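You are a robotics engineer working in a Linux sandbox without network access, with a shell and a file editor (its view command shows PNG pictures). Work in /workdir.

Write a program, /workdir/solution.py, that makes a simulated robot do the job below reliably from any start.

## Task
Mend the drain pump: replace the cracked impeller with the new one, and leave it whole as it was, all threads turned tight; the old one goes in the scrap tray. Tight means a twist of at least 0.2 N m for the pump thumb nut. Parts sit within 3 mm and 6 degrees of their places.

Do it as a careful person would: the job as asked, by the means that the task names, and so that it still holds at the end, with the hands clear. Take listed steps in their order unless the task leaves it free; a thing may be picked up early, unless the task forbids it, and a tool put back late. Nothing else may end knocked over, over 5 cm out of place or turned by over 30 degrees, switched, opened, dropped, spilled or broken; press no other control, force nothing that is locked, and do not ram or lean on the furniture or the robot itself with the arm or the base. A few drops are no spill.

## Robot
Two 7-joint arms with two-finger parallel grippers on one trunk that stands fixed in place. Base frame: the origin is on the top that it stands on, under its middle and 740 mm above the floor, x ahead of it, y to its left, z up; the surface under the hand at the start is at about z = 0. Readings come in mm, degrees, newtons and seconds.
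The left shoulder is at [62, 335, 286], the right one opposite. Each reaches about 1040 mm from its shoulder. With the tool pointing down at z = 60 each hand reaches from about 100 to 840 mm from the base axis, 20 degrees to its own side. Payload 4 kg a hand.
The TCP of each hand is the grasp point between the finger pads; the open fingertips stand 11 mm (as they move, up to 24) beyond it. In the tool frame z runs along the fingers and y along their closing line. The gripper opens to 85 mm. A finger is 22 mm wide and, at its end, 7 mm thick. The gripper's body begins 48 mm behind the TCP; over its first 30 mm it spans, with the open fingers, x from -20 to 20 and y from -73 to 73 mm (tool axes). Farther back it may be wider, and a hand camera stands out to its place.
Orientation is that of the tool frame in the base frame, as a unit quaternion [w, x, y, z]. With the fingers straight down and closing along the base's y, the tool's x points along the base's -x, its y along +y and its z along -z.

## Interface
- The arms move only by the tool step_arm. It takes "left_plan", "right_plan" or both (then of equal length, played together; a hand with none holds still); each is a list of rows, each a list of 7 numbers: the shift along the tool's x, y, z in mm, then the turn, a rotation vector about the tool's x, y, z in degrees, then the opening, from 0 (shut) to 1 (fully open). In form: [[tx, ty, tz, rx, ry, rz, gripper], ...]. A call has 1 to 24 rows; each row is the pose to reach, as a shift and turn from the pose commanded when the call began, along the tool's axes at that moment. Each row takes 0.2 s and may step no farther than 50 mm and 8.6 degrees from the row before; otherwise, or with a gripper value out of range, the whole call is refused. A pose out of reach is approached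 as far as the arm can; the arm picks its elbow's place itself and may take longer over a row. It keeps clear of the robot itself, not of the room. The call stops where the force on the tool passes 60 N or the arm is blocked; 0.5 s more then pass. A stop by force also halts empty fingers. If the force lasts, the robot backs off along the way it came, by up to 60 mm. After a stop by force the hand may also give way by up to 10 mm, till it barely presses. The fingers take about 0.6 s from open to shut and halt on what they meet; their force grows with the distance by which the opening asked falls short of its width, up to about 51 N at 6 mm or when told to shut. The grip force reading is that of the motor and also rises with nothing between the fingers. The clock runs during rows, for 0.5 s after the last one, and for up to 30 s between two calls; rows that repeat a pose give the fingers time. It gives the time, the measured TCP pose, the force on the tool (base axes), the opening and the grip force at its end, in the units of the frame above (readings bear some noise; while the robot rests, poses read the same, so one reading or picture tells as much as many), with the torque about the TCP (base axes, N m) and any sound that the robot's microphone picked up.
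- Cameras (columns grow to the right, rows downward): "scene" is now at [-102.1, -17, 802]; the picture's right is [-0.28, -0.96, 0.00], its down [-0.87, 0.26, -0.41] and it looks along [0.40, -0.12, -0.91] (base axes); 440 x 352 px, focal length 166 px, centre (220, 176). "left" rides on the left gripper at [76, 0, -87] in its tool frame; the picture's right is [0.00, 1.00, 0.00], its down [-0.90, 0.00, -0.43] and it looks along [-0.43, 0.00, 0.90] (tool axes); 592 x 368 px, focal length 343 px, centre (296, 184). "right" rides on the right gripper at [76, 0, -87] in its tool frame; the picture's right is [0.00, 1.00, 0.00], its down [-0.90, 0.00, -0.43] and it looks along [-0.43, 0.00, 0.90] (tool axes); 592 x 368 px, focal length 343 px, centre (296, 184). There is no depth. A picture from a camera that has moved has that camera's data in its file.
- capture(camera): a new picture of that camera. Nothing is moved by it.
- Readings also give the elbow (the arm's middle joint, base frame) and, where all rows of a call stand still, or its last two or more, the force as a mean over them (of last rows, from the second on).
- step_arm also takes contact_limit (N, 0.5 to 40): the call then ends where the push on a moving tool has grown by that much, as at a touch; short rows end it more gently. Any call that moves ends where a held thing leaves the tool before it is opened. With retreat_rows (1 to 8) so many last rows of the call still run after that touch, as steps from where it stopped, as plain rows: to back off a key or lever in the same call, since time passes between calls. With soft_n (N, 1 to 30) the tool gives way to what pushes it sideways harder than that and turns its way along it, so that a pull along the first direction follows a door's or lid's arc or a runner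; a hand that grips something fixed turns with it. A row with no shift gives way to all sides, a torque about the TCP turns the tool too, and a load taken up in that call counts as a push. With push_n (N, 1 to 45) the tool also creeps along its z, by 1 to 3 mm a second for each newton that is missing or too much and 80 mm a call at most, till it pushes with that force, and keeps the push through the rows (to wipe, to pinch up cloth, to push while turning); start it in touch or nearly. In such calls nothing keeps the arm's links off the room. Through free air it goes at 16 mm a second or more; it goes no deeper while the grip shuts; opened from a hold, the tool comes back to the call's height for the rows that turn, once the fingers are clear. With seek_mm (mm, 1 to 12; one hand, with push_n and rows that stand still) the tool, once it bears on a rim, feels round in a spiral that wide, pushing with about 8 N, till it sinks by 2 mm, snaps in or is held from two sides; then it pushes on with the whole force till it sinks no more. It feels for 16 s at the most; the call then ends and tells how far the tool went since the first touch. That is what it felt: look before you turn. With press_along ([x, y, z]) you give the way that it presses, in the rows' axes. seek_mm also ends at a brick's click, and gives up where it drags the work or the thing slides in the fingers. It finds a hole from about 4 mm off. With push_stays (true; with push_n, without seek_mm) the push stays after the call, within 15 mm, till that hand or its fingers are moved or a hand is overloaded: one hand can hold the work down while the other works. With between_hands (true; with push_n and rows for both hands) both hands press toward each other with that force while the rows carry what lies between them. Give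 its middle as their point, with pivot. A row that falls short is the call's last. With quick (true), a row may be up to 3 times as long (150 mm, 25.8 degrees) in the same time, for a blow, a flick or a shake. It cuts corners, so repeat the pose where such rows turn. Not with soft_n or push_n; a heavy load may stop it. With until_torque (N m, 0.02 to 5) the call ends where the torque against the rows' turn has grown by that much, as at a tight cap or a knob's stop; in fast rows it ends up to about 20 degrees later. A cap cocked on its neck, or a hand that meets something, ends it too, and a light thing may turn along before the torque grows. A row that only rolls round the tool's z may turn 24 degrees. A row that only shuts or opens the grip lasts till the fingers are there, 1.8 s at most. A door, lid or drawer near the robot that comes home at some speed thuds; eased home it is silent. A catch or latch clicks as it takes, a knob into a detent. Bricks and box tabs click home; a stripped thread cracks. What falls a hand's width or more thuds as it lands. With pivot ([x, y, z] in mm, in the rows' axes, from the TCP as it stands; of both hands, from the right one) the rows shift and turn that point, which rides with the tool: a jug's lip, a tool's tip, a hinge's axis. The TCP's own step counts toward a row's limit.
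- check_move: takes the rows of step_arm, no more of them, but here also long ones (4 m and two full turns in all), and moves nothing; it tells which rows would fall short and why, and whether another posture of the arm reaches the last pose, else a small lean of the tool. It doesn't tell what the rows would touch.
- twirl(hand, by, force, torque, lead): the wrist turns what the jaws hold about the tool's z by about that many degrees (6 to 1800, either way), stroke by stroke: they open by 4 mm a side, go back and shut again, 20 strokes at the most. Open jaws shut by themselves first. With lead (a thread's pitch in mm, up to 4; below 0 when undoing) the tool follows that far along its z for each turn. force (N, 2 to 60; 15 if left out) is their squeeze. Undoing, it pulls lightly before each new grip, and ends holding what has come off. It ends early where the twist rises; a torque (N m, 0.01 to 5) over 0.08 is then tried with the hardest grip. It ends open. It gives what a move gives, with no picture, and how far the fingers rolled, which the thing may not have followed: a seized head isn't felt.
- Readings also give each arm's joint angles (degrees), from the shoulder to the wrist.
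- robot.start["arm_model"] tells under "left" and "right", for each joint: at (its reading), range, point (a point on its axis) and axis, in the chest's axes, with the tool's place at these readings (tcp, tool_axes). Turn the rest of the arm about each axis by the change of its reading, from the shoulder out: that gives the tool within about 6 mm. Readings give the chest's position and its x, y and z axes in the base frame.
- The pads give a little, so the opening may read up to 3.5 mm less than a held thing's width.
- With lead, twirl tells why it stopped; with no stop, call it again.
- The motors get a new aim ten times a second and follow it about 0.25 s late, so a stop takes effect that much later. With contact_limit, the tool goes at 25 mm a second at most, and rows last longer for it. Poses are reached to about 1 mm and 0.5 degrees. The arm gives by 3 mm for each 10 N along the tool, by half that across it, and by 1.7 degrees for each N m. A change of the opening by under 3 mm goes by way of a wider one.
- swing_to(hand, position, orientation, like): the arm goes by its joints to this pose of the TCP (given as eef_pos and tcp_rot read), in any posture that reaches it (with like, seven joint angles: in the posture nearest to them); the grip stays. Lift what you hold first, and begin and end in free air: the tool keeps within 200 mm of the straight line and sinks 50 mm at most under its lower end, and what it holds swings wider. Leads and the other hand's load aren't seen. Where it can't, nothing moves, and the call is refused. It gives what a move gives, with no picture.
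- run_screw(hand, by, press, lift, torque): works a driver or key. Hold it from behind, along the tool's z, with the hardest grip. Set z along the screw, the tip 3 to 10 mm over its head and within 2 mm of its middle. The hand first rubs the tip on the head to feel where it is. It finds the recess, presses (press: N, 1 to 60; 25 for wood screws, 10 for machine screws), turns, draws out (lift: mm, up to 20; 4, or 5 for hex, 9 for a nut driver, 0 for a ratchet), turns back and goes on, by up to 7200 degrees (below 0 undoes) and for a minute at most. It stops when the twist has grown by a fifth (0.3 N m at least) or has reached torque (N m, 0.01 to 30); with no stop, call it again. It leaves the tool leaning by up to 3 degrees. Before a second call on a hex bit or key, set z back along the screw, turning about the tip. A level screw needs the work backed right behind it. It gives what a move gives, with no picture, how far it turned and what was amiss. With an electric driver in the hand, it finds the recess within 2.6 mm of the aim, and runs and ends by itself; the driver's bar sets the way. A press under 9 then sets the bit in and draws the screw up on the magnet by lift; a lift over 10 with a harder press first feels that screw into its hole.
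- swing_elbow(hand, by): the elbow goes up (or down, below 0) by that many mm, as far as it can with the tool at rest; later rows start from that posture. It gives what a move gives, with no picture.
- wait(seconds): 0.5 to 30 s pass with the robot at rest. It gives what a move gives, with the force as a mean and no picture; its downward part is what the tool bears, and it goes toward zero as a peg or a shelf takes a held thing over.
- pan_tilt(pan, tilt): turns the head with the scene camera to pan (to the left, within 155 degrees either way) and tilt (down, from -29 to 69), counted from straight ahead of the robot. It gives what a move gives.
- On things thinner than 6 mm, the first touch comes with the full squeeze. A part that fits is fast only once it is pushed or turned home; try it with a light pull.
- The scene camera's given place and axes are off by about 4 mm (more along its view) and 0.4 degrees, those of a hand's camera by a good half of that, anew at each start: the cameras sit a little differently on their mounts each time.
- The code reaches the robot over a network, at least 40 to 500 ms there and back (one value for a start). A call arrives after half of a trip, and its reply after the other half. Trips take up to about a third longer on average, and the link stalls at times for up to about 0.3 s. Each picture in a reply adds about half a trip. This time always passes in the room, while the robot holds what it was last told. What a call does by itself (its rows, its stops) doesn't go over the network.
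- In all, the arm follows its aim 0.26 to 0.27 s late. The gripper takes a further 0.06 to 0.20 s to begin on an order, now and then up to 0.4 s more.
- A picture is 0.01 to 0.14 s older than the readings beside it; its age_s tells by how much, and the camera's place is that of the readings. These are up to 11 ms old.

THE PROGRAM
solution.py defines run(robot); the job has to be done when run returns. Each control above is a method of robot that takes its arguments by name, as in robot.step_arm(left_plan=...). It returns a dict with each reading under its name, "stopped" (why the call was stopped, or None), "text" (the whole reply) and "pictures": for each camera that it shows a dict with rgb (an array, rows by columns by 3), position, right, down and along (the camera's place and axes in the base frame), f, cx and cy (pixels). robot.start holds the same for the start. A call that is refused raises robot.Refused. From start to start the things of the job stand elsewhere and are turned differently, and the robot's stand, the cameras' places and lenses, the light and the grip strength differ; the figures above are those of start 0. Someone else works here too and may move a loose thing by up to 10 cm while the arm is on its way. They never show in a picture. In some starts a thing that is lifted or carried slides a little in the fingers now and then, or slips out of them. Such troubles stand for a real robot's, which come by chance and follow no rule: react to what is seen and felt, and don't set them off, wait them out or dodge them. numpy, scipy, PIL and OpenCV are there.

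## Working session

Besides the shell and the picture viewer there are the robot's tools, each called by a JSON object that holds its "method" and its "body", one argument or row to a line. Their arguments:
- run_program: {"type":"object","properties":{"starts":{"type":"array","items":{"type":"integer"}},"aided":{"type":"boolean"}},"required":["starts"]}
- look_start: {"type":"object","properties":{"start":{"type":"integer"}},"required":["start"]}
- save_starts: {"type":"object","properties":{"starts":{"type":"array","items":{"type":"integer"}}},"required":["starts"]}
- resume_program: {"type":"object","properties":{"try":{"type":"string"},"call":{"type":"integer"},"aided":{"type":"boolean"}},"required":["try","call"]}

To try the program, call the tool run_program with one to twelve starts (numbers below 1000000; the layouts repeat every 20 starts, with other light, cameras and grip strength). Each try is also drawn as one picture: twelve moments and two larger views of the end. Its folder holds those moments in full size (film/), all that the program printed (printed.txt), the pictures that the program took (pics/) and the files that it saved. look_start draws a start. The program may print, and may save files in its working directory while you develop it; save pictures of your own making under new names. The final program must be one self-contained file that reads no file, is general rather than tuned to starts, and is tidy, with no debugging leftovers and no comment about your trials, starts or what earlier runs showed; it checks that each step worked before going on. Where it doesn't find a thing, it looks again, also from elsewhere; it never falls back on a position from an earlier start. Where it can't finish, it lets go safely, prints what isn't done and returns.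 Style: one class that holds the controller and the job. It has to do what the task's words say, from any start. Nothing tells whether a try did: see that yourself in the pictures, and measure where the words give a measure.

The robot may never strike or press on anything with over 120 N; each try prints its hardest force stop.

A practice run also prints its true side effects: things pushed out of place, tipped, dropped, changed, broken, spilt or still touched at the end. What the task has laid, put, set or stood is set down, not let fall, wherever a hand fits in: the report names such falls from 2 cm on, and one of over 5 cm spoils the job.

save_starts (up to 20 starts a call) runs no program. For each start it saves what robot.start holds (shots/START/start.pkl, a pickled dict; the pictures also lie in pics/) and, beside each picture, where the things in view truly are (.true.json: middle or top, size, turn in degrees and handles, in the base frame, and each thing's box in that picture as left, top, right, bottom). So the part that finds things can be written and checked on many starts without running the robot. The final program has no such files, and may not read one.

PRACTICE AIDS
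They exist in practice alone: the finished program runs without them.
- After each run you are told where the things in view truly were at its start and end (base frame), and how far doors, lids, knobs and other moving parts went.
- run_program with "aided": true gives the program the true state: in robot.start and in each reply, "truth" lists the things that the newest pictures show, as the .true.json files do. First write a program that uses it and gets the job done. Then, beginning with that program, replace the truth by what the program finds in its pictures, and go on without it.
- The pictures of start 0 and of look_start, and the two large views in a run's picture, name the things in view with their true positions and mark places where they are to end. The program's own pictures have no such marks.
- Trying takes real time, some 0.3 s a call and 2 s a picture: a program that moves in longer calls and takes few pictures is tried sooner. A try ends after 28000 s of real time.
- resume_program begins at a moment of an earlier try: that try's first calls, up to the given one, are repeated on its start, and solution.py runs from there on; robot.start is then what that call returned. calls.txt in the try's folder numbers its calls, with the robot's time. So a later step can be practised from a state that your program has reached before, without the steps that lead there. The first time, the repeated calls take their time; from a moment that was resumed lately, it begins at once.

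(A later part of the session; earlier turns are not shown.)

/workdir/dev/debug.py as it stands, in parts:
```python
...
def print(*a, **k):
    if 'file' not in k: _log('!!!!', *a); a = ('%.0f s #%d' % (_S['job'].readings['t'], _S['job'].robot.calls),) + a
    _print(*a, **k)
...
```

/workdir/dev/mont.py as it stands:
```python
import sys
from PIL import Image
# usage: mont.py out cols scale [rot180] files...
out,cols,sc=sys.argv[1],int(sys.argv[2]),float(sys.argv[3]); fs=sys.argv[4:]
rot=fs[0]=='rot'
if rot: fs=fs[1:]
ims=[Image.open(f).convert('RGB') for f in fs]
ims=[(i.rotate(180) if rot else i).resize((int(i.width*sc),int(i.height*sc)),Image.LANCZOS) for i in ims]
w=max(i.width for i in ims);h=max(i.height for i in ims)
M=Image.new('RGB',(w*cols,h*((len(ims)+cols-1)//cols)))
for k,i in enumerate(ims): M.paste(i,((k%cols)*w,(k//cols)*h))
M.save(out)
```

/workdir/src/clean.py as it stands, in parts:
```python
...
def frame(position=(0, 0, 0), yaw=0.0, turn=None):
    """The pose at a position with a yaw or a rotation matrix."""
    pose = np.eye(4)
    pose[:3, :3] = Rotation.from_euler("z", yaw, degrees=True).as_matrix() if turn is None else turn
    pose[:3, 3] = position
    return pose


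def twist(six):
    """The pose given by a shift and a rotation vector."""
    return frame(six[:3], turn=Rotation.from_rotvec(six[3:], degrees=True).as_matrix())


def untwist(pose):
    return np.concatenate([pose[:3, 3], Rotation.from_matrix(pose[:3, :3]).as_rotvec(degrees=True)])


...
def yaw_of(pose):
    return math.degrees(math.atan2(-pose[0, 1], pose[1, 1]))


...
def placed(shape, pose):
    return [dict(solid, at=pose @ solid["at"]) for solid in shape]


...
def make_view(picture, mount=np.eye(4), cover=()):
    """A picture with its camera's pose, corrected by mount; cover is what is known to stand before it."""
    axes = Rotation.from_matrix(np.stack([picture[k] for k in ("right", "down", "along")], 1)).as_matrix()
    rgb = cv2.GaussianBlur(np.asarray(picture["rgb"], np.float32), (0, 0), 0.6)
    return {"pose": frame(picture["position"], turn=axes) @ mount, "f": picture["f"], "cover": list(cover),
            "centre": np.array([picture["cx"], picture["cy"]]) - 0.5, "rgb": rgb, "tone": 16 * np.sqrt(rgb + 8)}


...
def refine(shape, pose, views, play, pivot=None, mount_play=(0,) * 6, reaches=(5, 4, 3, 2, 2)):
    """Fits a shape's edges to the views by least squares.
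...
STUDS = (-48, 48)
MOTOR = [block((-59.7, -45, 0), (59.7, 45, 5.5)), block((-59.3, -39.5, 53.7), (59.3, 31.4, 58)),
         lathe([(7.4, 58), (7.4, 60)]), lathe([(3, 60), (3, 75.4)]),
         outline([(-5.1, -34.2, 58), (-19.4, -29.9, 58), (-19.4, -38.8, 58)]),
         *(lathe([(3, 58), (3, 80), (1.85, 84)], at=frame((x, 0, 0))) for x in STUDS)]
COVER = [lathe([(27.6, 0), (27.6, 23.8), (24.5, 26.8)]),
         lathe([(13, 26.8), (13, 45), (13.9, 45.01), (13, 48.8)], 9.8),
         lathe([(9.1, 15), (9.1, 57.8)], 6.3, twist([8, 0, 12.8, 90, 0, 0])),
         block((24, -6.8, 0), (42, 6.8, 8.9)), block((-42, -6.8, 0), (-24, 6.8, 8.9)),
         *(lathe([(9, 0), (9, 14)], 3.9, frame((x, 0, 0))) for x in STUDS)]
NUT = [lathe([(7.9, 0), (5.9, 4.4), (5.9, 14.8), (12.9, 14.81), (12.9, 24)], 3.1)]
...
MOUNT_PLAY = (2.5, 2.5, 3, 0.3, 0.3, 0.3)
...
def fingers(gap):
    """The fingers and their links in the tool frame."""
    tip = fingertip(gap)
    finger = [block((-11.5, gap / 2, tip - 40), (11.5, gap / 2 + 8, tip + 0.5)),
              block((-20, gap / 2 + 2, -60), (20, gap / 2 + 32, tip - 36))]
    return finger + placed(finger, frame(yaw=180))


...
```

View /tmp/m.png

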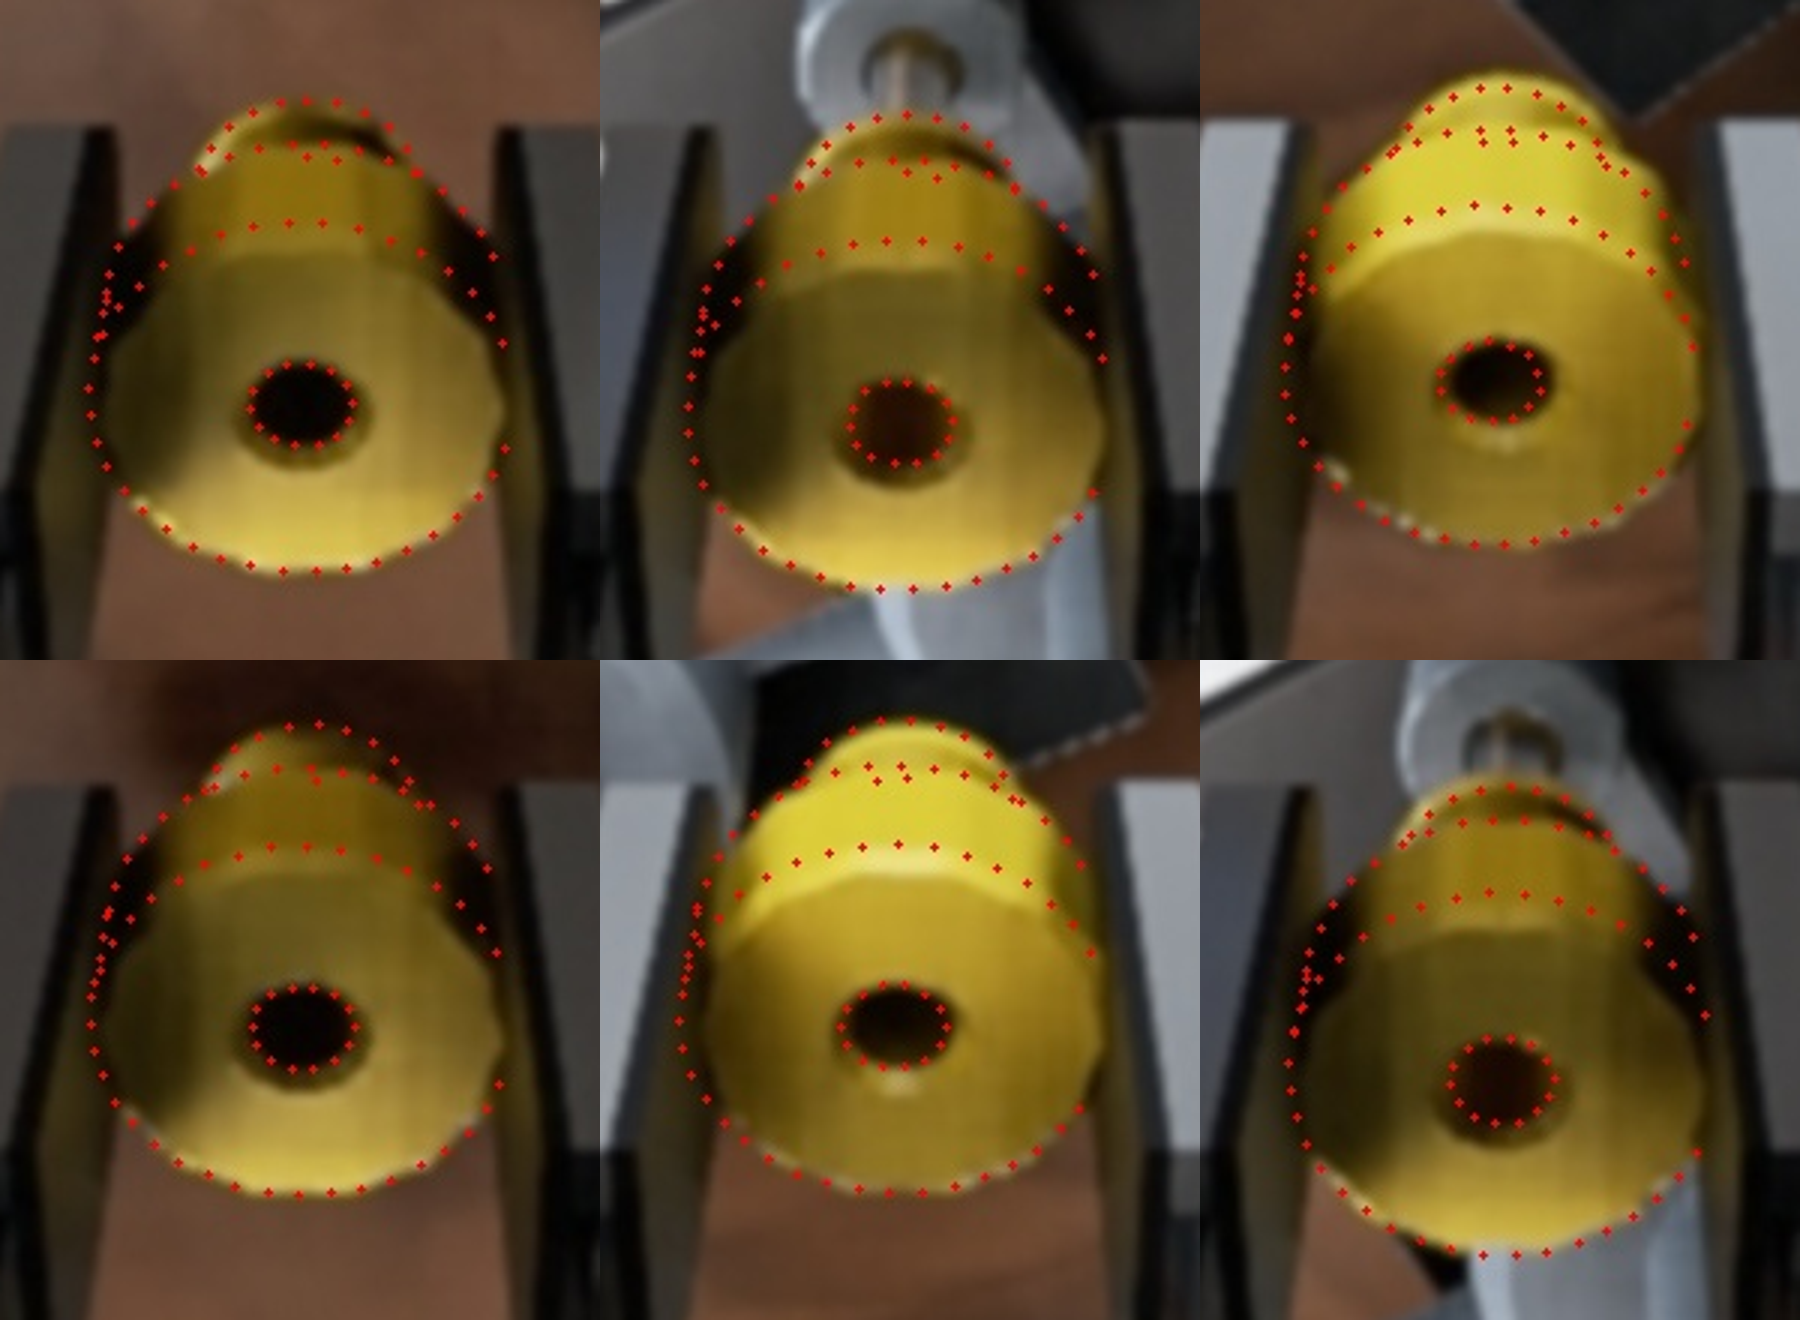

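```bash
cd /workdir; python - <<'E'
import re
for s in (0,1):
  print('start',s)
  for l in open(f'runs/017_start{s}/log.txt'):
    m=re.search(r'^\s*([\d.]+).*pic (\d+) hold (.*?) met ([\d.]+).*\[([^\]]*)\] axis \[([^\]]*)\] \(([-\d.]+) ([-\d.]+) ([-\d.]+) y([-\d.]+) l([\d.]+)\) TRUE \[(.*?), (.*?)\] z([-\d.]+) yaw (.*?) tilt (\d+)',l)
    if m:
        g=m.groups(); h=[float(v) for v in g[4].split()]
        print(g[0],g[1],g[2],'met',g[3],'hold',h,'ax',g[5].split()[0],'true hz %.1f'%(float(g[8])+h[2]-float(g[13])),'dxy %.1f %.1f'%(float(g[6])-float(g[11]),float(g[7])-float(g[12])),'tilt',g[15])
E
grep -v park runs/017_start1/log.txt | cut -c1-220 | grep -v "advance\|hold" | sed -n 20,90p
```

```text
start 0
222.4 15 first nut met 0.53 hold [-0.77, 0.86, 34.15] ax 0. true hz 33.8 dxy 0.7 0.2 tilt 1
233.1 16 first nut met 0.69 hold [0.05, 0.62, 35.08] ax 0.01 true hz 34.1 dxy 0.3 0.4 tilt 1
407.2 24 second nut met 0.47 hold [-4.8, 0.43, 37.77] ax 0.02 true hz 33.5 dxy 3.2 -1.1 tilt 0
417.4 25 second nut met 0.52 hold [-1.17, 0.63, 35.82] ax -0.08 true hz 33.8 dxy 1.2 0.2 tilt 2
439.5 28 cover met 0.60 hold [-0.74, -0.39, 54.46] ax -0. true hz 53.7 dxy 15.5 2.1 tilt 0
449.9 29 cover met 0.65 hold [-0.53, -0.64, 54.26] ax -0. true hz 53.5 dxy 15.8 1.0 tilt 0
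500.6 38 cracked impeller met 0.52 hold [-1.01, -0.24, 30.04] ax -0. true hz 29.2 dxy -0.4 0.1 tilt 0
504.9 39 cracked impeller met 0.56 hold [-0.97, 0.01, 31.17] ax -0.02 true hz 29.0 dxy -0.1 1.3 tilt 1
511.0 40 cracked impeller met 0.55 hold [-1.51, -0.73, 31.3] ax -0.01 true hz 30.8 dxy -0.3 1.1 tilt 2
557.8 45 new impeller met 0.53 hold [0.54, 0.71, 31.39] ax -0.01 true hz 31.5 dxy 0.2 0.4 tilt 0
563.8 46 new impeller met 0.72 hold [0.1, 0.49, 32.26] ax -0. true hz 31.1 dxy 0.2 -0.2 tilt 1
567.6 47 new impeller met 0.69 hold [0.13, 0.51, 31.84] ax -0.01 true hz 31.2 dxy 0.8 0.4 tilt 1
596.5 51 cover met 0.65 hold [0.12, -0.69, 55.11] ax 0. true hz 54.6 dxy 15.5 0.7 tilt 0
601.0 52 cover met 0.60 hold [-0.34, -0.27, 55.1] ax 0.01 true hz 54.8 dxy 16.1 3.0 tilt 0
604.0 53 cover met 0.59 hold [-0.26, -0.6, 55.18] ax 0. true hz 55.4 dxy 15.3 2.2 tilt 0
635.8 57 first nut met 0.59 hold [-2.14, 0.51, 33.75] ax 0.02 true hz 32.2 dxy 0.9 -0.7 tilt 0
639.3 58 first nut met 0.55 hold [-1.87, 0.79, 31.95] ax 0.02 true hz 30.1 dxy 0.7 0.1 tilt 1
642.5 59 first nut met 0.54 hold [-2.6, 0.72, 32.34] ax 0.03 true hz 30.8 dxy 0.7 -1.0 tilt 1
648.4 60 first nut met 0.52 hold [-3.73, 0.59, 33.34] ax 0.05 true hz 31.1 dxy 0.0 -1.8 tilt 1
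655.3 61 first nut met 0.56 hold [-4.05, 0.79, 33.65] ax 0.07 true hz 31.3 dxy 0.1 -1.9 tilt 3
660.4 62 first nut met 0.59 hold [-3.76, 0.64, 33.32] ax 0.07 true hz 31.1 dxy 0.3 -0.6 tilt 3
665.4 63 first nut met 0.56 hold [-3.79, 0.79, 33.1] ax 0.07 true hz 31.4 dxy 0.4 -1.1 tilt 4
671.3 64 first nut met 0.58 hold [-4.13, 0.59, 32.96] ax 0.07 true hz 31.6 dxy 0.7 -1.0 tilt 4
687.5 65 first nut met 0.68 hold [-1.9, 0.55, 30.04] ax 0.01 true hz 29.1 dxy 1.1 0.3 tilt 4
708.3 68 first nut met 0.57 hold [-1.36, 0.19, 33.68] ax 0.02 true hz 31.8 dxy 0.4 0.5 tilt 0
711.8 69 first nut met 0.56 hold [-1.68, 0.49, 34.09] ax 0.02 true hz 32.9 dxy 0.5 -0.3 tilt 1
714.8 70 first nut met 0.64 hold [-2.04, 0.49, 33.31] ax 0.02 true hz 32.1 dxy 0.8 -0.4 tilt 1
721.4 71 first nut met 0.56 hold [-3.48, 0.25, 35.16] ax 0.05 true hz 33.1 dxy -0.3 -1.3 tilt 1
728.4 72 first nut met 0.62 hold [-3.4, 0.53, 35.05] ax 0.06 true hz 32.0 dxy 0.4 -1.4 tilt 2
735.2 73 first nut met 0.60 hold [-3.6, 0.29, 34.79] ax 0.06 true hz 32.2 dxy -0.3 -1.8 tilt 3
742.0 74 first nut met 0.61 hold [-3.52, 0.54, 34.8] ax 0.06 true hz 32.9 dxy -0.4 -1.6 tilt 3
749.1 75 first nut met 0.62 hold [-3.25, 0.46, 34.66] ax 0.06 true hz 32.9 dxy 0.3 -1.4 tilt 3
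765.1 76 first nut met 0.67 hold [-1.59, 0.37, 33.46] ax 0.01 true hz 32.4 dxy 1.0 0.9 tilt 4
783.6 79 first nut met 0.55 hold [-0.58, -0.07, 34.22] ax 0.02 true hz 32.1 dxy -0.5 -0.3 tilt 0
787.1 80 first nut met 0.51 hold [-0.15, 0.48, 33.6] ax 0.01 true hz 32.9 dxy 0.1 0.5 tilt 1
790.0 81 first nut met 0.53 hold [-1.09, 0.32, 34.46] ax 0.02 true hz 32.2 dxy 0.1 -0.4 tilt 1
795.2 82 first nut met 0.58 hold [-0.53, 0.78, 33.64] ax 0.01 true hz 32.7 dxy 0.9 -0.1 tilt 2
802.1 83 first nut met 0.53 hold [-1.37, 0.66, 35.06] ax 0.03 true hz 32.7 dxy -0.1 -1.3 tilt 1
809.0 84 first nut met 0.59 hold [-2.01, 0.49, 35.28] ax 0.05 true hz 32.2 dxy 0.1 -1.1 tilt 2
814.0 85 first nut met 0.56 hold [-2.3, 0.75, 35.16] ax 0.05 true hz 32.8 dxy -0.4 -1.9 tilt 3
821.0 86 first nut met 0.55 hold [-2.13, 0.41, 35.29] ax 0.05 true hz 32.5 dxy 0.1 -1.6 tilt 4
836.2 87 first nut met 0.65 hold [-0.29, 0.41, 34.18] ax 0. true hz 32.4 dxy 1.2 0.0 tilt 3
857.6 90 first nut met 0.56 hold [-1.06, 0.26, 33.4] ax 0.02 true hz 32.4 dxy 0.0 -0.3 tilt 0
861.0 91 first nut met 0.58 hold [-1.39, 0.45, 33.92] ax 0.02 true hz 32.6 dxy 0.6 0.4 tilt 1
864.0 92 first nut met 0.58 hold [-2.22, 0.52, 34.38] ax 0.03 true hz 32.4 dxy 0.7 -0.7 tilt 1
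871.5 93 first nut met 0.62 hold [-3.33, 0.53, 35.18] ax 0.05 true hz 32.6 dxy 0.5 -1.8 tilt 1
878.5 94 first nut met 0.61 hold [-3.37, 0.52, 35.39] ax 0.06 true hz 33.2 dxy -0.2 -1.5 tilt 3
885.3 95 first nut met 0.62 hold [-3.18, 0.49, 34.91] ax 0.05 true hz 32.5 dxy 0.1 -1.4 tilt 3
892.1 96 first nut met 0.61 hold [-3.3, 0.61, 35.2] ax 0.06 true hz 32.9 dxy 0.5 -1.5 tilt 3
899.1 97 first nut met 0.61 hold [-3.15, 0.59, 35.06] ax 0.06 true hz 33.3 dxy 0.6 -0.9 tilt 3
913.2 98 first nut met 0.62 hold [-1.52, 0.23, 33.81] ax 0.01 true hz 33.3 dxy 0.6 0.3 tilt 4
931.9 101 first nut met 0.52 hold [-3.96, 0.32, 36.5] ax 0.06 true hz 32.7 dxy -1.1 -2.6 tilt 0
935.5 102 first nut met 0.54 hold [-3.23, 0.07, 35.71] ax 0.05 true hz 32.3 dxy 0.4 -1.3 tilt 3
938.5 103 first nut met 0.55 hold [-2.66, 0.4, 34.7] ax 0.03 true hz 33.2 dxy -0.2 -0.7 tilt 3
943.6 104 first nut met 0.62 hold [-3.03, 0.69, 35.25] ax 0.05 true hz 33.0 dxy -0.2 -1.0 tilt 1
948.7 105 first nut met 0.60 hold [-3.13, 0.87, 35.28] ax 0.05 true hz 33.3 dxy -0.3 -1.4 tilt 3
953.9 106 first nut met 0.63 hold [-3.23, 0.88, 35.23] ax 0.05 true hz 33.2 dxy 0.0 -1.6 tilt 3
960.8 107 first nut met 0.61 hold [-2.89, 0.91, 35.34] ax 0.05 true hz 33.2 dxy -0.1 -1.2 tilt 3
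965.8 108 first nut met 0.60 hold [-3.46, 0.58, 35.59] ax 0.05 true hz 33.6 dxy 0.3 -1.9 tilt 3
980.1 109 first nut met 0.61 hold [-3.21, 0.59, 35.85] ax 0.05 true hz 33.2 dxy 0.2 -0.9 tilt 3
start 1
254.8 15 first nut met 0.61 hold [-2.54, 0.43, 35.82] ax -0.01 true hz 33.2 dxy 1.7 -1.0 tilt 0
264.7 16 first nut met 0.69 hold [-1.12, 0.72, 31.94] ax 0.01 true hz 30.6 dxy 0.8 -1.1 tilt 1
450.9 24 second nut met 0.61 hold [-2.25, 0.95, 36.05] ax -0.01 true hz 33.3 dxy 2.0 -0.6 tilt 0
461.0 25 second nut met 0.61 hold [-0.65, 0.69, 34.56] ax -0. true hz 33.9 dxy 0.8 -0.8 tilt 1
483.7 28 cover met 0.54 hold [-0.11, 0.03, 54.97] ax 0. true hz 54.5 dxy 15.6 0.0 tilt 0
493.5 29 cover met 0.63 hold [-0.01, 1.07, 54.57] ax -0.01 true hz 55.1 dxy 8.6 12.9 tilt 1
535.7 34 cracked impeller met 0.53 hold [-0.57, 0.57, 32.0] ax -0.02 true hz 30.0 dxy -0.4 -1.4 tilt 1
539.0 35 cracked impeller met 0.51 hold [-0.86, -0.04, 38.37] ax 0. true hz 35.9 dxy -0.7 -0.3 tilt 1
544.3 36 cracked impeller met 0.52 hold [-0.98, 0.44, 38.04] ax -0.02 true hz 35.7 dxy -1.4 -0.8 tilt 0
 151.8    pic 12 spot pump True met 0.51 of 12 [0.44 0.4  0.33 0.27] (374.7 72.3 0.0 y-100.3 l0.0) TRUE [374.0, 72.0] z0.0 yaw -100.0 tilt 0 10.0s
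 193.9    pic 13 spot pump True met 0.50 of 12 [0.45 0.4  0.32 0.27] (375.2 72.5 0.0 y-100.3 l0.0) TRUE [374.0, 72.0] z0.0 yaw -100.0 tilt 0 10.3s
 231.5    pic 14 spot pump True met 0.45 of 12 [0.39 0.34 0.31 0.27] (374.8 73.2 0.0 y-100.0 l0.0) TRUE [374.0, 73.0] z0.0 yaw -100.0 tilt 0 11.1s
 254.8    free place first nut [225.  66.]
 254.8    > put 0 right #129
 267.4      #138 step_arm {'contact_limit': 5.0} [224.6, 66.5, 31.0] F [0.6, -0.2, 0.7] gap 24.5 q [58, 40, -13, 110, 17, 32, -18] elb [210, -102, 605] ["stopped in row 5 (right hand): the force on the tool changed by as
 269.3      lower short 2.1 (224.6 66.5 31.0 y-115.5 l0.4)
 271.9  > take_off second nut right #140
 276.9    pic 17 spot pump True met 0.65 of 3 [0.61 0.58] (375.4 73.4 0.0 y-100.2 l0.0) TRUE [374.0, 73.0] z0.0 yaw -100.0 tilt 0 0.3s
 279.7    pic 18 spot pump True met 0.62 of 3 [0.58 0.48] (375.3 73.2 0.0 y-100.1 l0.0) TRUE [374.0, 73.0] z0.0 yaw -100.0 tilt 0 0.3s
 292.2    pic 19 spot pump True met 0.45 of 12 [0.35 0.31 0.29 0.27] (375.4 73.4 0.0 y-100.1 l0.0) TRUE [375.0, 73.0] z0.0 yaw -100.0 tilt 0 9.7s
 334.0    pic 20 spot pump True met 0.51 of 12 [0.49 0.49 0.48 0.32] (374.9 72.8 0.0 y-98.9 l0.0) TRUE [374.0, 73.0] z0.0 yaw -98.0 tilt 0 9.3s
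 375.2    pic 21 spot pump True met 0.57 of 3 [0.44 0.18] (374.9 70.6 0.0 y-95.8 l0.0) TRUE [374.0, 71.0] z0.0 yaw -96.0 tilt 0 0.3s
 406.7    pic 22 spot pump True met 0.55 of 3 [0.51 0.28] (375.0 70.6 0.0 y-94.9 l0.0) TRUE [374.0, 71.0] z0.0 yaw -94.0 tilt 0 0.3s
 438.6    pic 23 spot pump True met 0.55 of 3 [0.52 0.19] (374.2 68.6 0.0 y-91.9 l0.0) TRUE [373.0, 68.0] z0.0 yaw -92.0 tilt 0 0.3s
 450.9    free place second nut [363. -81.]
 450.9    > put 0 right #248
 465.2      lower short 1.8 (364.1 -79.6 33.4 y-129.2 l0.3)
 467.8  > take_off cover right #259
 467.8    > pick cover right #259
 472.2      pic 26 spot pump True met 0.58 of 3 [0.53 0.39] (374.3 68.7 0.0 y-91.4 l0.0) TRUE [373.0, 68.0] z0.0 yaw -91.0 tilt 0 0.3s
 474.8      lower short -1.8 (373.7 68.3 141.2 y178.7 l0.3)
 474.8      pic 27 spot pump True met 0.56 of 3 [0.41 0.37] (374.3 68.7 0.0 y-91.4 l0.0) TRUE [373.0, 68.0] z0.0 yaw -91.0 tilt 0 0.3s
 483.7    free place cover [204. 174.]
 483.7    > put 0 right #272
 497.6      lower short 2.9 (203.3 175.1 54.5 y-119.7 l0.3)
 500.8  > scrap cracked impeller right #283
 500.8    > pick cracked impeller right #283
 504.9      pic 30 spot pump True met 0.59 of 3 [0.47 0.36] (374.5 68.0 0.0 y-91.4 l0.0) TRUE [373.0, 68.0] z0.0 yaw -91.0 tilt 0 0.3s
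 504.9      pic 30 spot pump True met 0.64 of 3 [0.52 0.39] (374.5 68.4 0.0 y-91.4 l0.0) TRUE [373.0, 68.0] z0.0 yaw -91.0 tilt 0 0.3s
 504.9      pic 30 fitted cracked impeller met 0.56 of 3 [0.55 0.43] (-0.0 -0.1 60.2 y-0.4 l0.0) TRUE [373.0, 68.0] z60.0 yaw -91.0 tilt 0
 508.2      pic 31 spot pump True met 0.62 of 3 [0.47 0.31] (375.0 68.2 0.0 y-91.4 l0.0) TRUE [373.0, 68.0] z0.0 yaw -91.0 tilt 0 0.3s
 508.2      pic 31 spot pump True met 0.62 of 3 [0.43 0.35] (375.0 68.1 0.0 y-91.3 l0.0) TRUE [373.0, 68.0] z0.0 yaw -91.0 tilt 0 0.3s
 508.2      pic 31 fitted cracked impeller met 0.46 of 3 [0.45 0.35] (-0.0 -0.1 59.7 y-0.6 l0.0) TRUE [373.0, 68.0] z60.0 yaw -91.0 tilt 0
 514.8  > free_the_hand right #294
 517.2  > scrap cracked impeller right #296
 517.2    > pick cracked impeller right #296
 518.0      pic 32 spot pump True met 0.56 of 3 [0.44 0.44] (374.5 68.3 0.0 y-91.4 l0.0) TRUE [373.0, 68.0] z0.0 yaw -91.0 tilt 0 0.3s
 518.0      pic 32 spot pump True met 0.58 of 12 [0.49 0.45 0.44 0.36] (374.7 68.2 0.0 y-91.4 l0.0) TRUE [373.0, 68.0] z0.0 yaw -91.0 tilt 0 6.5s
 518.0      pic 32 fitted cracked impeller met 0.54 of 3 [0.53 0.39] (0.0 -0.1 61.1 y-6.0 l0.0) TRUE [373.0, 68.0] z60.0 yaw -96.0 tilt 0
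 527.8      pic 33 spot pump True met 0.58 of 3 [0.42 0.32] (374.3 68.2 0.0 y-91.4 l0.0) TRUE [373.0, 68.0] z0.0 yaw -91.0 tilt 0 0.2s
 527.8      pic 33 spot pump True met 0.57 of 3 [0.4  0.35] (374.3 68.2 0.0 y-91.3 l0.0) TRUE [373.0, 68.0] z0.0 yaw -91.0 tilt 0 0.3s
 527.8      pic 33 fitted cracked impeller met 0.47 of 3 [0.45 0.35] (-0.0 -0.1 59.9 y-5.6 l0.0) TRUE [373.0, 68.0] z60.0 yaw -96.0 tilt 0
 535.7    > put scrap tray 12 right #307
 539.0      pic 35 spot scrap tray True met 0.56 of 3 [0.34 0.27] (362.8 -220.8 0.0 y-1.3 l0.0) TRUE [361.0, -220.0] z0.0 yaw -91.0 tilt 0 0.2s
 544.3      pic 36 spot scrap tray True met 0.74 of 3 [0.24 0.22] (362.8 -221.3 0.0 y-1.6 l0.0) TRUE [361.0, -220.0] z0.0 yaw -91.0 tilt 0 0.2s
 553.6    pic 37 spot cracked impeller False met 0.57 of 3 [0.56 0.53] (362.6 -220.7 4.0 y-121.3 l0.0) TRUE [364.0, -220.0] z4.0 yaw -121.0 tilt 0 0.2s
 553.6    > find cracked impeller right #319
 558.1      pic 38 spot cracked impeller False met 0.62 of 9 [0.61 0.61 0.23 0.21] (362.6 -220.7 4.0 y-121.3 l0.0) TRUE [364.0, -220.0] z4.0 yaw -121.0 tilt 0 0.5s
 561.5      pic 39 spot cracked impeller False met 0.62 of 6 [0.62 0.54 0.28 0.26] (362.6 -220.7 4.0 y-121.3 l0.0) TRUE [364.0, -220.0] z4.0 yaw -121.0 tilt 0 0.3s
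 566.9      pic 40 spot cracked impeller False met 0.62 of 6 [0.6  0.54 0.26 0.24] (362.6 -220.7 4.0 y-121.3 l0.0) TRUE [364.0, -220.0] z4.0 yaw -121.0 tilt 0 0.3s
 571.4      pic 41 spot cracked impeller False met 0.21 of 3 [0.18 0.14] (362.6 -220.7 4.0 y-121.3 l0.0) TRUE [364.0, -220.0] z4.0 yaw -121.0 tilt 0 0.2s
 574.5      pic 42 spot cracked impeller False met 0.26 of 6 [0.24 0.23 0.   0.  ] (362.6 -220.7 4.0 y-121.3 l0.0) TRUE [364.0, -220.0] z4.0 yaw -121.0 tilt 0 0.3s
 578.3      pic 43 spot cracked impeller False met 0.56 of 3 [0.56 0.55] (362.6 -220.7 4.0 y-121.3 l0.0) TRUE [364.0, -220.0] z4.0 yaw -121.0 tilt 0 0.2s
 578.3  !!!! Trouble: the cracked impeller is nowhere to be seen
 578.3  > free_the_hand right #334
 579.4  > scrap cracked impeller right #335
 579.4    > pick cracked impeller right #335
 584.8      pic 44 spot cracked impeller False met 0.57 of 3 [0.55 0.53] (362.6 -220.7 4.0 y-121.3 l0.0) TRUE [364.0, -220.0] z4.0 yaw -121.0 tilt 0 0.2s
 584.8      > find cracked impeller right #339
 588.7        pic 45 spot cracked impeller False met 0.60 of 9 [0.59 0.59 0.26 0.25] (362.6 -220.7 4.0 y-121.3 l0.0) TRUE [364.0, -220.0] z4.0 yaw -121.0 tilt 0 0.5s
 592.1        pic 46 spot cracked impeller False met 0.63 of 6 [0.62 0.55 0.25 0.25] (362.6 -220.7 4.0 y-121.3 l0.0) TRUE [364.0, -220.0] z4.0 yaw -121.0 tilt 0 0.3s
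 597.6        pic 47 spot cracked impeller False met 0.62 of 6 [0.62 0.55 0.25 0.25] (362.6 -220.7 4.0 y-121.3 l0.0) TRUE [364.0, -220.0] z4.0 yaw -121.0 tilt 0 0.4s
 601.8        pic 48 spot cracked impeller False met 0.18 of 3 [0.17 0.14] (362.6 -220.7 4.0 y-121.3 l0.0) TRUE [364.0, -220.0] z4.0 yaw -121.0 tilt 0 0.2s
 604.1        pic 49 spot cracked impeller False met 0.29 of 6 [0.25 0.19 0.   0.  ] (362.6 -220.7 4.0 y-121.3 l0.0) TRUE [364.0, -220.0] z4.0 yaw -121.0 tilt 0 0.3s
 608.9        pic 50 spot cracked impeller False met 0.57 of 3 [0.57 0.55] (362.6 -220.7 4.0 y-121.3 l0.0) TRUE [364.0, -220.0] z4.0 yaw -121.0 tilt 0 0.2s
 608.9  !!!! Trouble: the cracked impeller is nowhere to be seen
 608.9  > free_the_hand right #354
 609.9  > scrap cracked impeller right #355
 609.9    > pick cracked impeller right #355
 614.1      lower short -1.3 (362.2 -221.4 102.2 y-166.6 l0.2)
```

```bash
cd /workdir; python dev/mont.py /tmp/m.png 3 0.55 runs/017_start1/fit_031_fitted_cracked_impeller.jpg runs/017_start1/fit_032_fitted_cracked_impeller.jpg runs/017_start1/fit_034_hold_cracked_impeller.jpg runs/017_start1/fit_035_hold_cracked_impeller.jpg runs/017_start1/fit_037_spot_cracked_impeller.jpg runs/017_start1/fit_038_spot_cracked_impeller.jpg runs/017_start0/fit_040_spot_scrap_tray.jpg runs/017_start0/fit_041_spot_cracked_impeller.jpg runs/017_start0/fit_045_hold_new_impeller.jpg; sed -n 1,12p runs/017_start1/calls.txt | cut -c1-200; ls runs/017_start1/pics | wc -l; grep -n "capture" runs/017_start1/calls.txt | sed -n 28,36p | cut -c1-150
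```

```text
1 0.8 s step_arm
2 8.1 s swing_to
3 8.9 s step_arm
4 16.7 s swing_to
5 17.8 s pan_tilt
6 17.9 s capture
7 21.1 s swing_to
8 21.2 s capture
9 28.3 s step_arm
10 28.4 s capture
11 30.0 s step_arm
12 30.8 s step_arm
134
272:272 483.8 s capture
277:277 493.6 s capture
287:287 504.9 s capture
289:289 508.3 s capture
298:298 518.1 s capture
300:300 527.9 s capture
307:307 535.7 s capture
310:310 539.0 s capture
312:312 544.3 s capture
```

View /tmp/m.png

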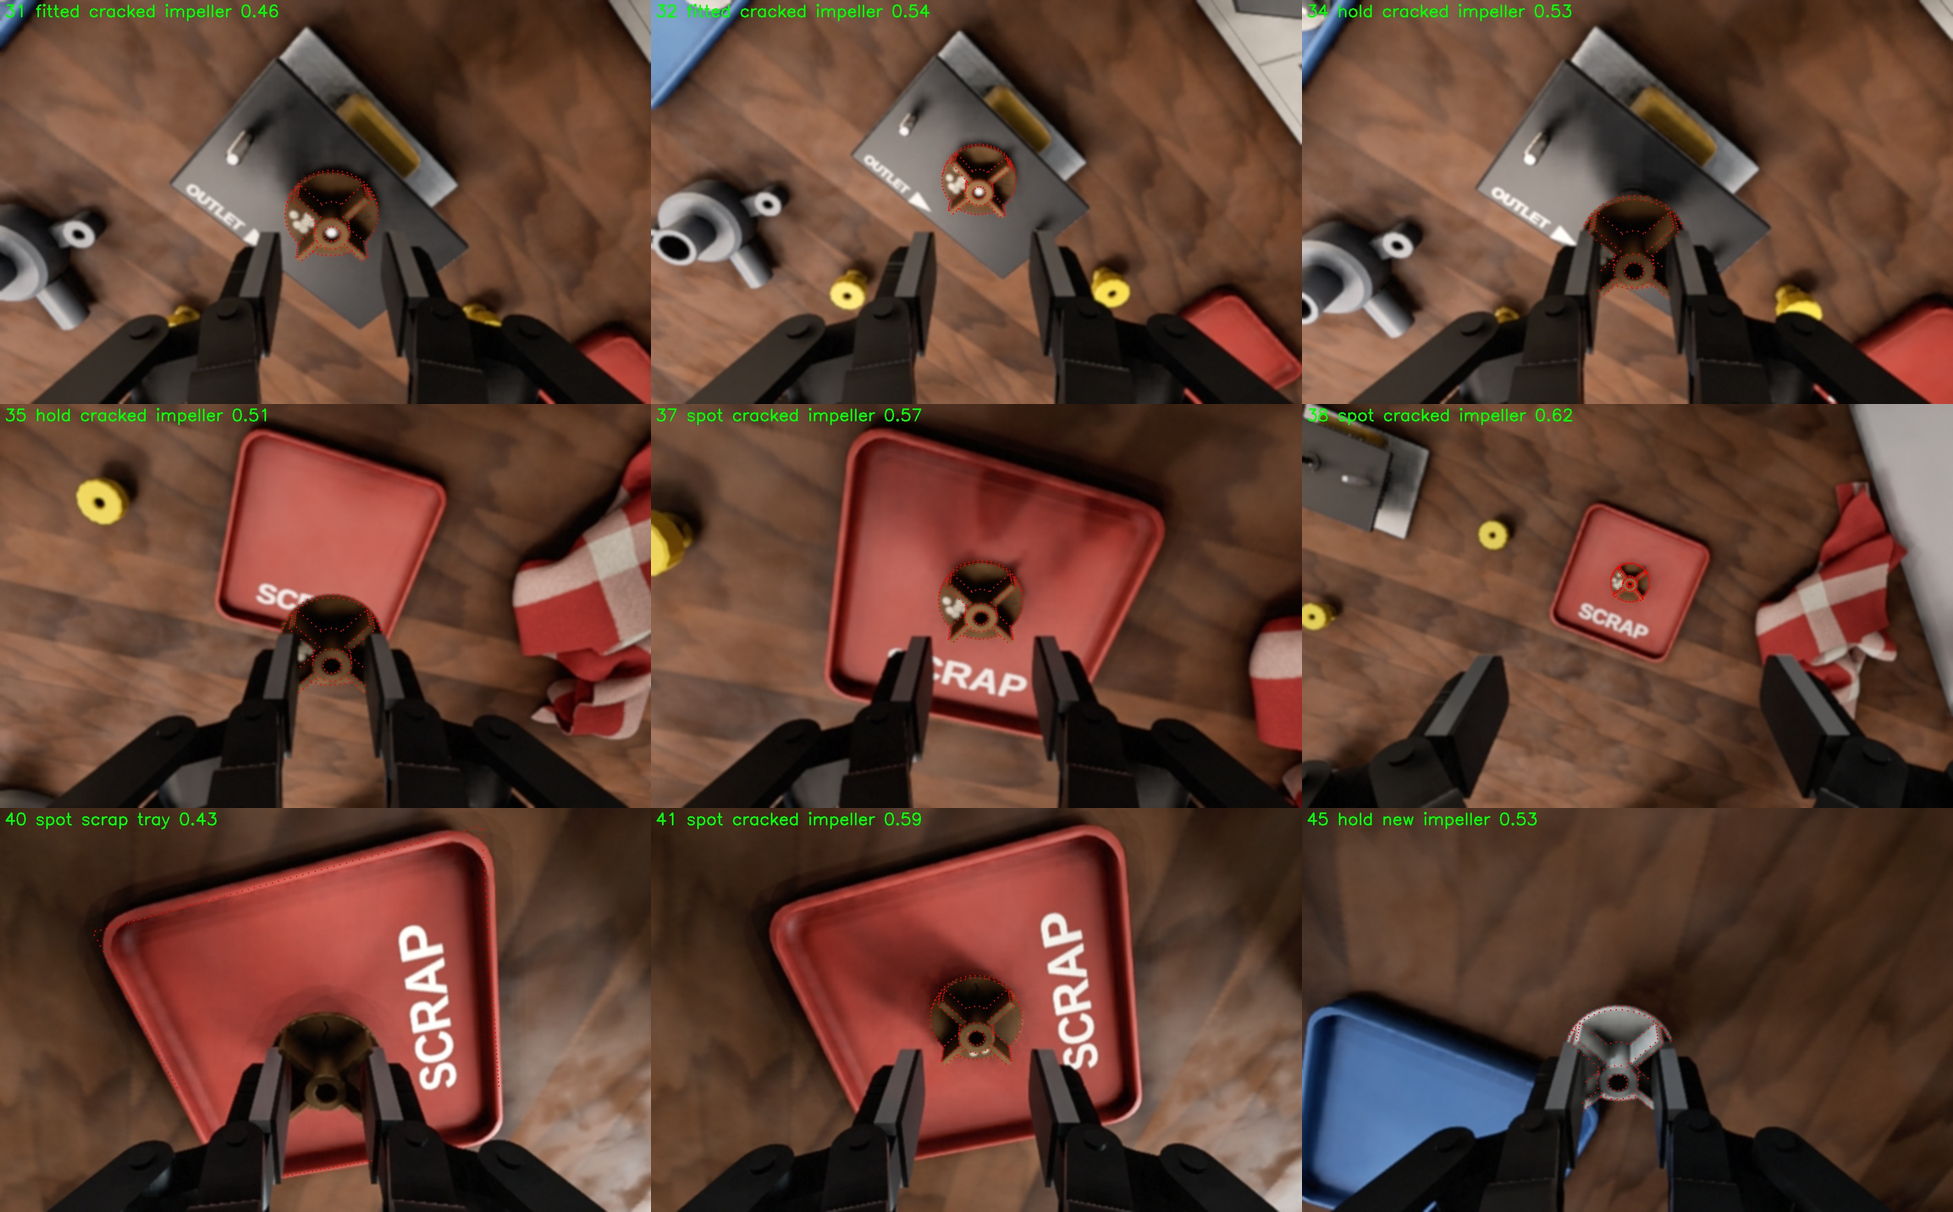

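```bash
cd /workdir; grep -h "mount" runs/016_*/log.txt runs/017_*/log.txt | cut -c1-200; ls runs/010_start0 runs/015_start0 | head -40; cat runs/017_start0/pics/0*right.json | head -30; cat shots/0/pics/000_scene.true.json | head -c 900
```

```text
  42.7    mount [ 3.1   0.65 -3.83 -0.37 -0.03 -0.16] met 0.65 (254.0 9.1 0.0 y-85.9 l0.0) TRUE [253.0, 8.0] z0.0 yaw -86.0 tilt 0
 483.1      mount [ 0.59 -0.    3.61  0.13 -0.15  0.26] met 0.65 (257.4 12.0 0.0 y-83.3 l0.0) TRUE [257.0, 11.0] z0.0 yaw -83.0 tilt 0
  39.9    mount [-1.4   2.53 -5.37 -0.03 -0.29  0.37] met 0.59 (371.3 71.5 0.0 y-96.2 l0.0) TRUE [371.0, 71.0] z0.0 yaw -96.0 tilt 0
runs/010_start0:
calls.txt
cov_above.pkl
cov_above.png
cov_on.pkl
cov_on.png
cov_over.pkl
cov_over.png
film
film.png
new_above.pkl
new_above.png
new_above2.pkl
new_above2.png
new_done.pkl
new_done.png
new_grip.pkl
new_grip.png
new_on.pkl
new_on.png
new_over.pkl
new_over.png
new_up.pkl
new_up.png
pics
printed.txt
scene.pkl
scene.png
solution.py

runs/015_start0:
a.pkl
a.png
calls.txt
film
film.png
pics
printed.txt
solution.py
{"position": [367.1, -125.3, 423.8], "right": [0.0005, 1.0, 0.0006], "down": [0.9021, -0.0007, 0.4317], "along": [0.4317, 0.0003, -0.9021], "f": 343.2, "cx": 296.0, "cy": 184.0, "age_s": 0.042}{"position": [264.3, 49.0, 383.2], "right": [0.8836, -0.4684, 0.0014], "down": [-0.4608, -0.8687, 0.182], "along": [-0.084, -0.1615, -0.9833], "f": 343.2, "cx": 296.0, "cy": 184.0, "age_s": 0.05}{"position": [295.4, -64.0, 301.5], "right": [-0.4803, -0.877, -0.0054], "down": [-0.7934, 0.4319, 0.429], "along": [-0.3739, 0.2102, -0.9033], "f": 343.2, "cx": 296.0, "cy": 184.0, "age_s": 0.02}{"position": [326.2, -14.4, 248.0], "right": [-0.4864, -0.8737, 0.0018], "down": [-0.7905, 0.4409, 0.425], "along": [-0.3722, 0.2053, -0.9052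], "f": 343.2, "cx": 296.0, "cy": 184.0, "age_s": 0.05}{"position": [262.0, 95.1, 272.0], "right": [0.8715, -0.4904, 0.0018], "down": [-0.444, -0.7875, 0.4274], "along": [-0.2082, -0.3733, -0.904], "f": 343.2, "cx": 296.0, "cy": 184.0, "age_s": 0.023}{"position": [190.5, 55.6, 246.7], "right": [0.48, 0.8772, 0.0012], "down": [0.7912, -0.4335, 0.4312], "along": [0.3789, -0.2061, -0.9022], "f": 343.2, "cx": 296.0, "cy": 184.0, "age_s": 0.025}{"position": [165.8, 5.0, 302.1], "right": [0.4941, 0.8694, 0.0012], "down": [0.7859, -0.4473, 0.4268], "along": [0.3716, -0.21, -0.9043], "f": 343.2, "cx": 296.0, "cy": 184.0, "age_s": 0.022}{"position": [319.1, 25.3, 267.4], "right": [-0.4328, -0.9015, -0.0049], "down": [-0.8147, 0.3887, 0.4303], "along": [-0.386, 0.1902, -0.9027], "f": 343.2, "cx": 296.0, "cy": 184.0, "age_s": 0.028}{"position": [320.3, 24.5, 225.9], "right": [-0.4327, -0.9015, -0.004], "down": [-0.8145, 0.389, 0.4303], "along": [-0.3864, 0.1895, -0.9027], "f": 343.2, "cx": 296.0, "cy": 184.0, "age_s": 0.04}{"position": [319.1, 25.0, 194.1], "right": [-0.4353, -0.9003, -0.0039], "down": [-0.8137, 0.3916, 0.4296], "along": [-0.3852, 0.1902, -0.9031], "f": 343.2, "cx": 296.0, "cy": 184.0, "age_s": 0.02}{"position": [320.0, 25.1, 198.6], "right": [-0.4346, -0.9006, -0.0038], "down": [-0.8163, 0.392, 0.4242], "along": [-0.3806, 0.1874, -0.9056], "f": 343.2, "cx": 296.0, "cy": 184.0, "age_s": 0.032}{"position": [320.5, 26.9, 198.9], "right": [-0.4379, -0.899, -0.004], "down": [-0.8134, 0.3943, 0.4276], "along": [-0.3829, 0.1905, -0.9039], "f": 343.2, "cx": 296.0, "cy": 184.0, "age_s": 0.04}{"time_s": 0.0, "things": [{"name": "drain pump motor", "centre": [253.0, 8.0, 42.0], "size": [120.0, 90.0, 84.0], "yaw": -86.0, "tilt": 0, "foot_top_z": [0.0, 84.0], "box": [182, 166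, 210, 191]}, {"name": "new impeller", "centre": [291.0, 319.0, 9.0], "size": [40.0, 40.0, 18.0], "yaw": 57.0, "tilt": 0, "foot_top_z": [0.0, 18.0], "box": [131, 184, 140, 192]}, {"name": "pump cover", "centre": [238.0, 7.0, 82.0], "size": [114.0, 86.0, 48.0], "yaw": -86.0, "tilt": 0, "foot_top_z": [58.0, 106.0], "box": [184, 168, 206, 185]}, {"name": "pump thumb nut", "centre": [250.0, 56.0, 84.0], "size": [26.0, 26.0, 24.0], "yaw": -86.0, "tilt": 0, "foot_top_z": [72.0, 96.0]}, {"name": "pump thumb nut", "centre": [256.0, -40.0, 84.0], "size": [26.0, 26.0, 24.0], "yaw": -86.0, "tilt": 0, "foot_top_z": [72.0, 96.0]}, {"name": "cracked impeller", "centre": [253.0, 8.0, 69.0], "size": [40.0, 40.0, 18.0], "yawgrep: runs/016_*/log.txt: No such file or directory
```

```bash
cd /workdir; python - <<'E'
import re,numpy as np,math
for s in (0,1):
  R=[]
  for l in open(f'runs/017_start{s}/log.txt'):
    m=re.search(r'advance.*\(([-\d.]+) ([-\d.]+) ([-\d.]+) y([-\d.]+) l([\d.]+)\).*motor \[(.*?), (.*?), .*?\] ([-\d.]+)',l)
    if m:
        x,y,z,yaw,l_,mx,my,ma=map(float,m.groups())
        st=[np.array([mx,my])+k*48*np.array([math.cos(math.radians(ma)),math.sin(math.radians(ma))]) for k in(-1,1)]
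        d=min((np.array([x,y])-p for p in st),key=np.linalg.norm); R.append([*d,yaw])
  R=np.array(R); print(s,'tool-stud',R[:13].mean(0).round(2),R[13:].mean(0).round(2),R.std(0).round(2))
E
cat > dev/t5.py <<'E'
import sys,json,glob,re
sys.path.insert(0,'/workdir/src')
from PIL import Image
from clean import *
np.set_printoptions(precision=2,suppress=True,linewidth=200)
def load(run):
    out=[]
    for f in sorted(glob.glob(f'/workdir/runs/{run}/pics/*.json'),key=lambda f:int(f.split('/')[-1].split('_')[0])):
        if '.true' in f or f.split('/')[-1].startswith('000'): continue
        p=json.load(open(f)); p['rgb']=np.array(Image.open(f[:-5]+'.png').convert('RGB')); p['name']=f.split('/')[-1]; out.append(p)
    return [None]+out
CAM=frame((76,0,-87),turn=Rotation.from_matrix(np.array([[0,1,0],[-0.9021,0,-0.4317],[-0.4317,0,0.9021]]).T).as_matrix())
def view_of(p,mount=np.eye(4),gap=85):
    v=make_view(p); tool=v['pose']@np.linalg.inv(CAM)
    v=make_view(p,mount,placed(fingers(gap),tool)); v['tool']=tool; return v
if __name__=='__main__':
  full=MOTOR+placed(COVER,frame((0,0,58)))+[s for x in STUDS for s in placed(NUT,frame((x,0,72)))]
  for run,true,mount in (('017_start0',frame((253,8,0),-86),[3.1,.65,-3.83,-.37,-.03,-.16]),('017_start1',frame((371,71,0),-96),[-1.4,2.53,-5.37,-.03,-.29,.37])):
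    P=load(run)
    vs=[view_of(P[k],twist(mount),85 if k<8 else 40) for k in range(2,10)]
    for k,v in enumerate(vs):
        met,pose,_=refine(full,true,[v],(5,5,0,0,0,5),reaches=(8,6,5,4,3,2,2))
        m2,p2,_=refine(full,pose,[v],(5,5,5,0,0,5))
        print(k+2,v['tool'][:3,3],'yaw %.0f'%yaw_of(v['tool']),'met %.2f'%met,pose[:3,3]-true[:3,3],'%.1f'%(yaw_of(pose)-yaw_of(true)),'| %.2f'%m2,p2[:3,3]-true[:3,3])
    met,pose,mt=refine(full,true,vs,(9,9,0,0,0,9),mount_play=MOUNT_PLAY,reaches=(6,5,4,3,2,2,2,2,2)); print('all',met,pose[:3,3]-true[:3,3],untwist(twist(mount)@mt))
    met,pose,mt=refine(full,true,vs,(9,9,9,1,1,9),mount_play=MOUNT_PLAY,reaches=(6,5,4,3,2,2,2,2,2)); print('all free',met,pose[:3,3]-true[:3,3],pose[:3,2]*57.3,untwist(twist(mount)@mt))
E
python dev/t5.py
```

```text
0 tool-stud [ -0.2    0.31 -25.88] [-3.000e-02  2.300e-01 -3.318e+01] [1.05 0.6  3.67]
1 tool-stud [ -0.33   0.11 -34.89] [ -0.19   0.16 -40.4 ] [0.88 0.74 2.77]
2 [240.67   4.1  279.42] yaw -118 met 0.72 [1.09 1.17 0.  ] 0.0 | 0.71 [1.1  1.27 0.96]
3 [229.19 -27.21 214.27] yaw 151 met 0.74 [1.01 1.17 0.  ] 0.0 | 0.75 [ 1.    1.19 -0.06]
4 [260.28  22.12 160.44] yaw 151 met 0.68 [1.13 1.13 0.  ] 0.1 | 0.68 [ 1.03  1.15 -0.33]
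5 [225.07  29.15 184.64] yaw -119 met 0.73 [1.04 1.12 0.  ] 0.1 | 0.73 [1.05 1.18 0.22]
6 [257.19  19.23 159.67] yaw -29 met 0.73 [0.97 1.01 0.  ] 0.1 | 0.73 [ 1.    0.99 -0.13]
7 [231.52 -32.23 214.69] yaw -30 met 0.73 [1.15 1.14 0.  ] 0.0 | 0.73 [ 1.16  1.15 -0.02]
8 [250.89  58.52 180.29] yaw 154 met 0.70 [1.38 1.16 0.  ] 0.0 | 0.71 [ 1.27  1.13 -0.45]
9 [252.05  57.65 138.79] yaw 154 met 0.63 [1.11 0.98 0.  ] 0.1 | 0.67 [ 0.89  0.92 -0.74]
all 0.6395578334228127 [1.09 1.06 0.  ] [ 3.06  0.63 -4.03 -0.39 -0.02 -0.04]
all free 0.6406352537740636 [1.26 1.2  0.3 ] [-0.14 -0.12 57.3 ] [ 3.13  0.88 -4.27 -0.36 -0.03 -0.06]
2 [354.67  72.09 279.47] yaw -126 met 0.63 [0.42 0.24 0.  ] -0.1 | 0.64 [0.43 0.38 1.  ]
3 [346.69  36.7  215.05] yaw 143 met 0.70 [0.17 0.51 0.  ] -0.2 | 0.70 [0.22 0.39 0.61]
4 [375.56  76.84 160.93] yaw 143 met 0.61 [0.35 0.45 0.  ] -0.1 | 0.61 [ 0.25  0.49 -0.37]
5 [341.75  90.33 185.72] yaw -128 met 0.63 [0.29 0.6  0.  ] -0.3 | 0.63 [0.3  0.68 0.27]
6 [379.87  78.3  159.79] yaw -38 met 0.70 [0.22 0.48 0.  ] -0.2 | 0.70 [0.2 0.5 0.1]
7 [346.39  35.45 214.75] yaw -37 met 0.67 [0.41 0.4  0.  ] -0.2 | 0.67 [ 0.42  0.4  -0.05]
8 [376.77 119.19 180.82] yaw 145 met 0.63 [0.18 0.54 0.  ] -0.1 | 0.64 [ 0.03  0.49 -0.62]
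9 [376.27 120.07 137.81] yaw 145 met 0.58 [0.32 0.51 0.  ] -0.2 | 0.60 [ 0.09  0.45 -0.63]
all 0.5882507282277973 [0.27 0.48 0.  ] [-1.35  2.64 -5.55 -0.01 -0.3   0.36]
all free 0.5851106480445201 [ 0.36  0.68 -0.34] [-0.07 -0.15 57.3 ] [-1.21  2.46 -5.19 -0.02 -0.34  0.34]
```

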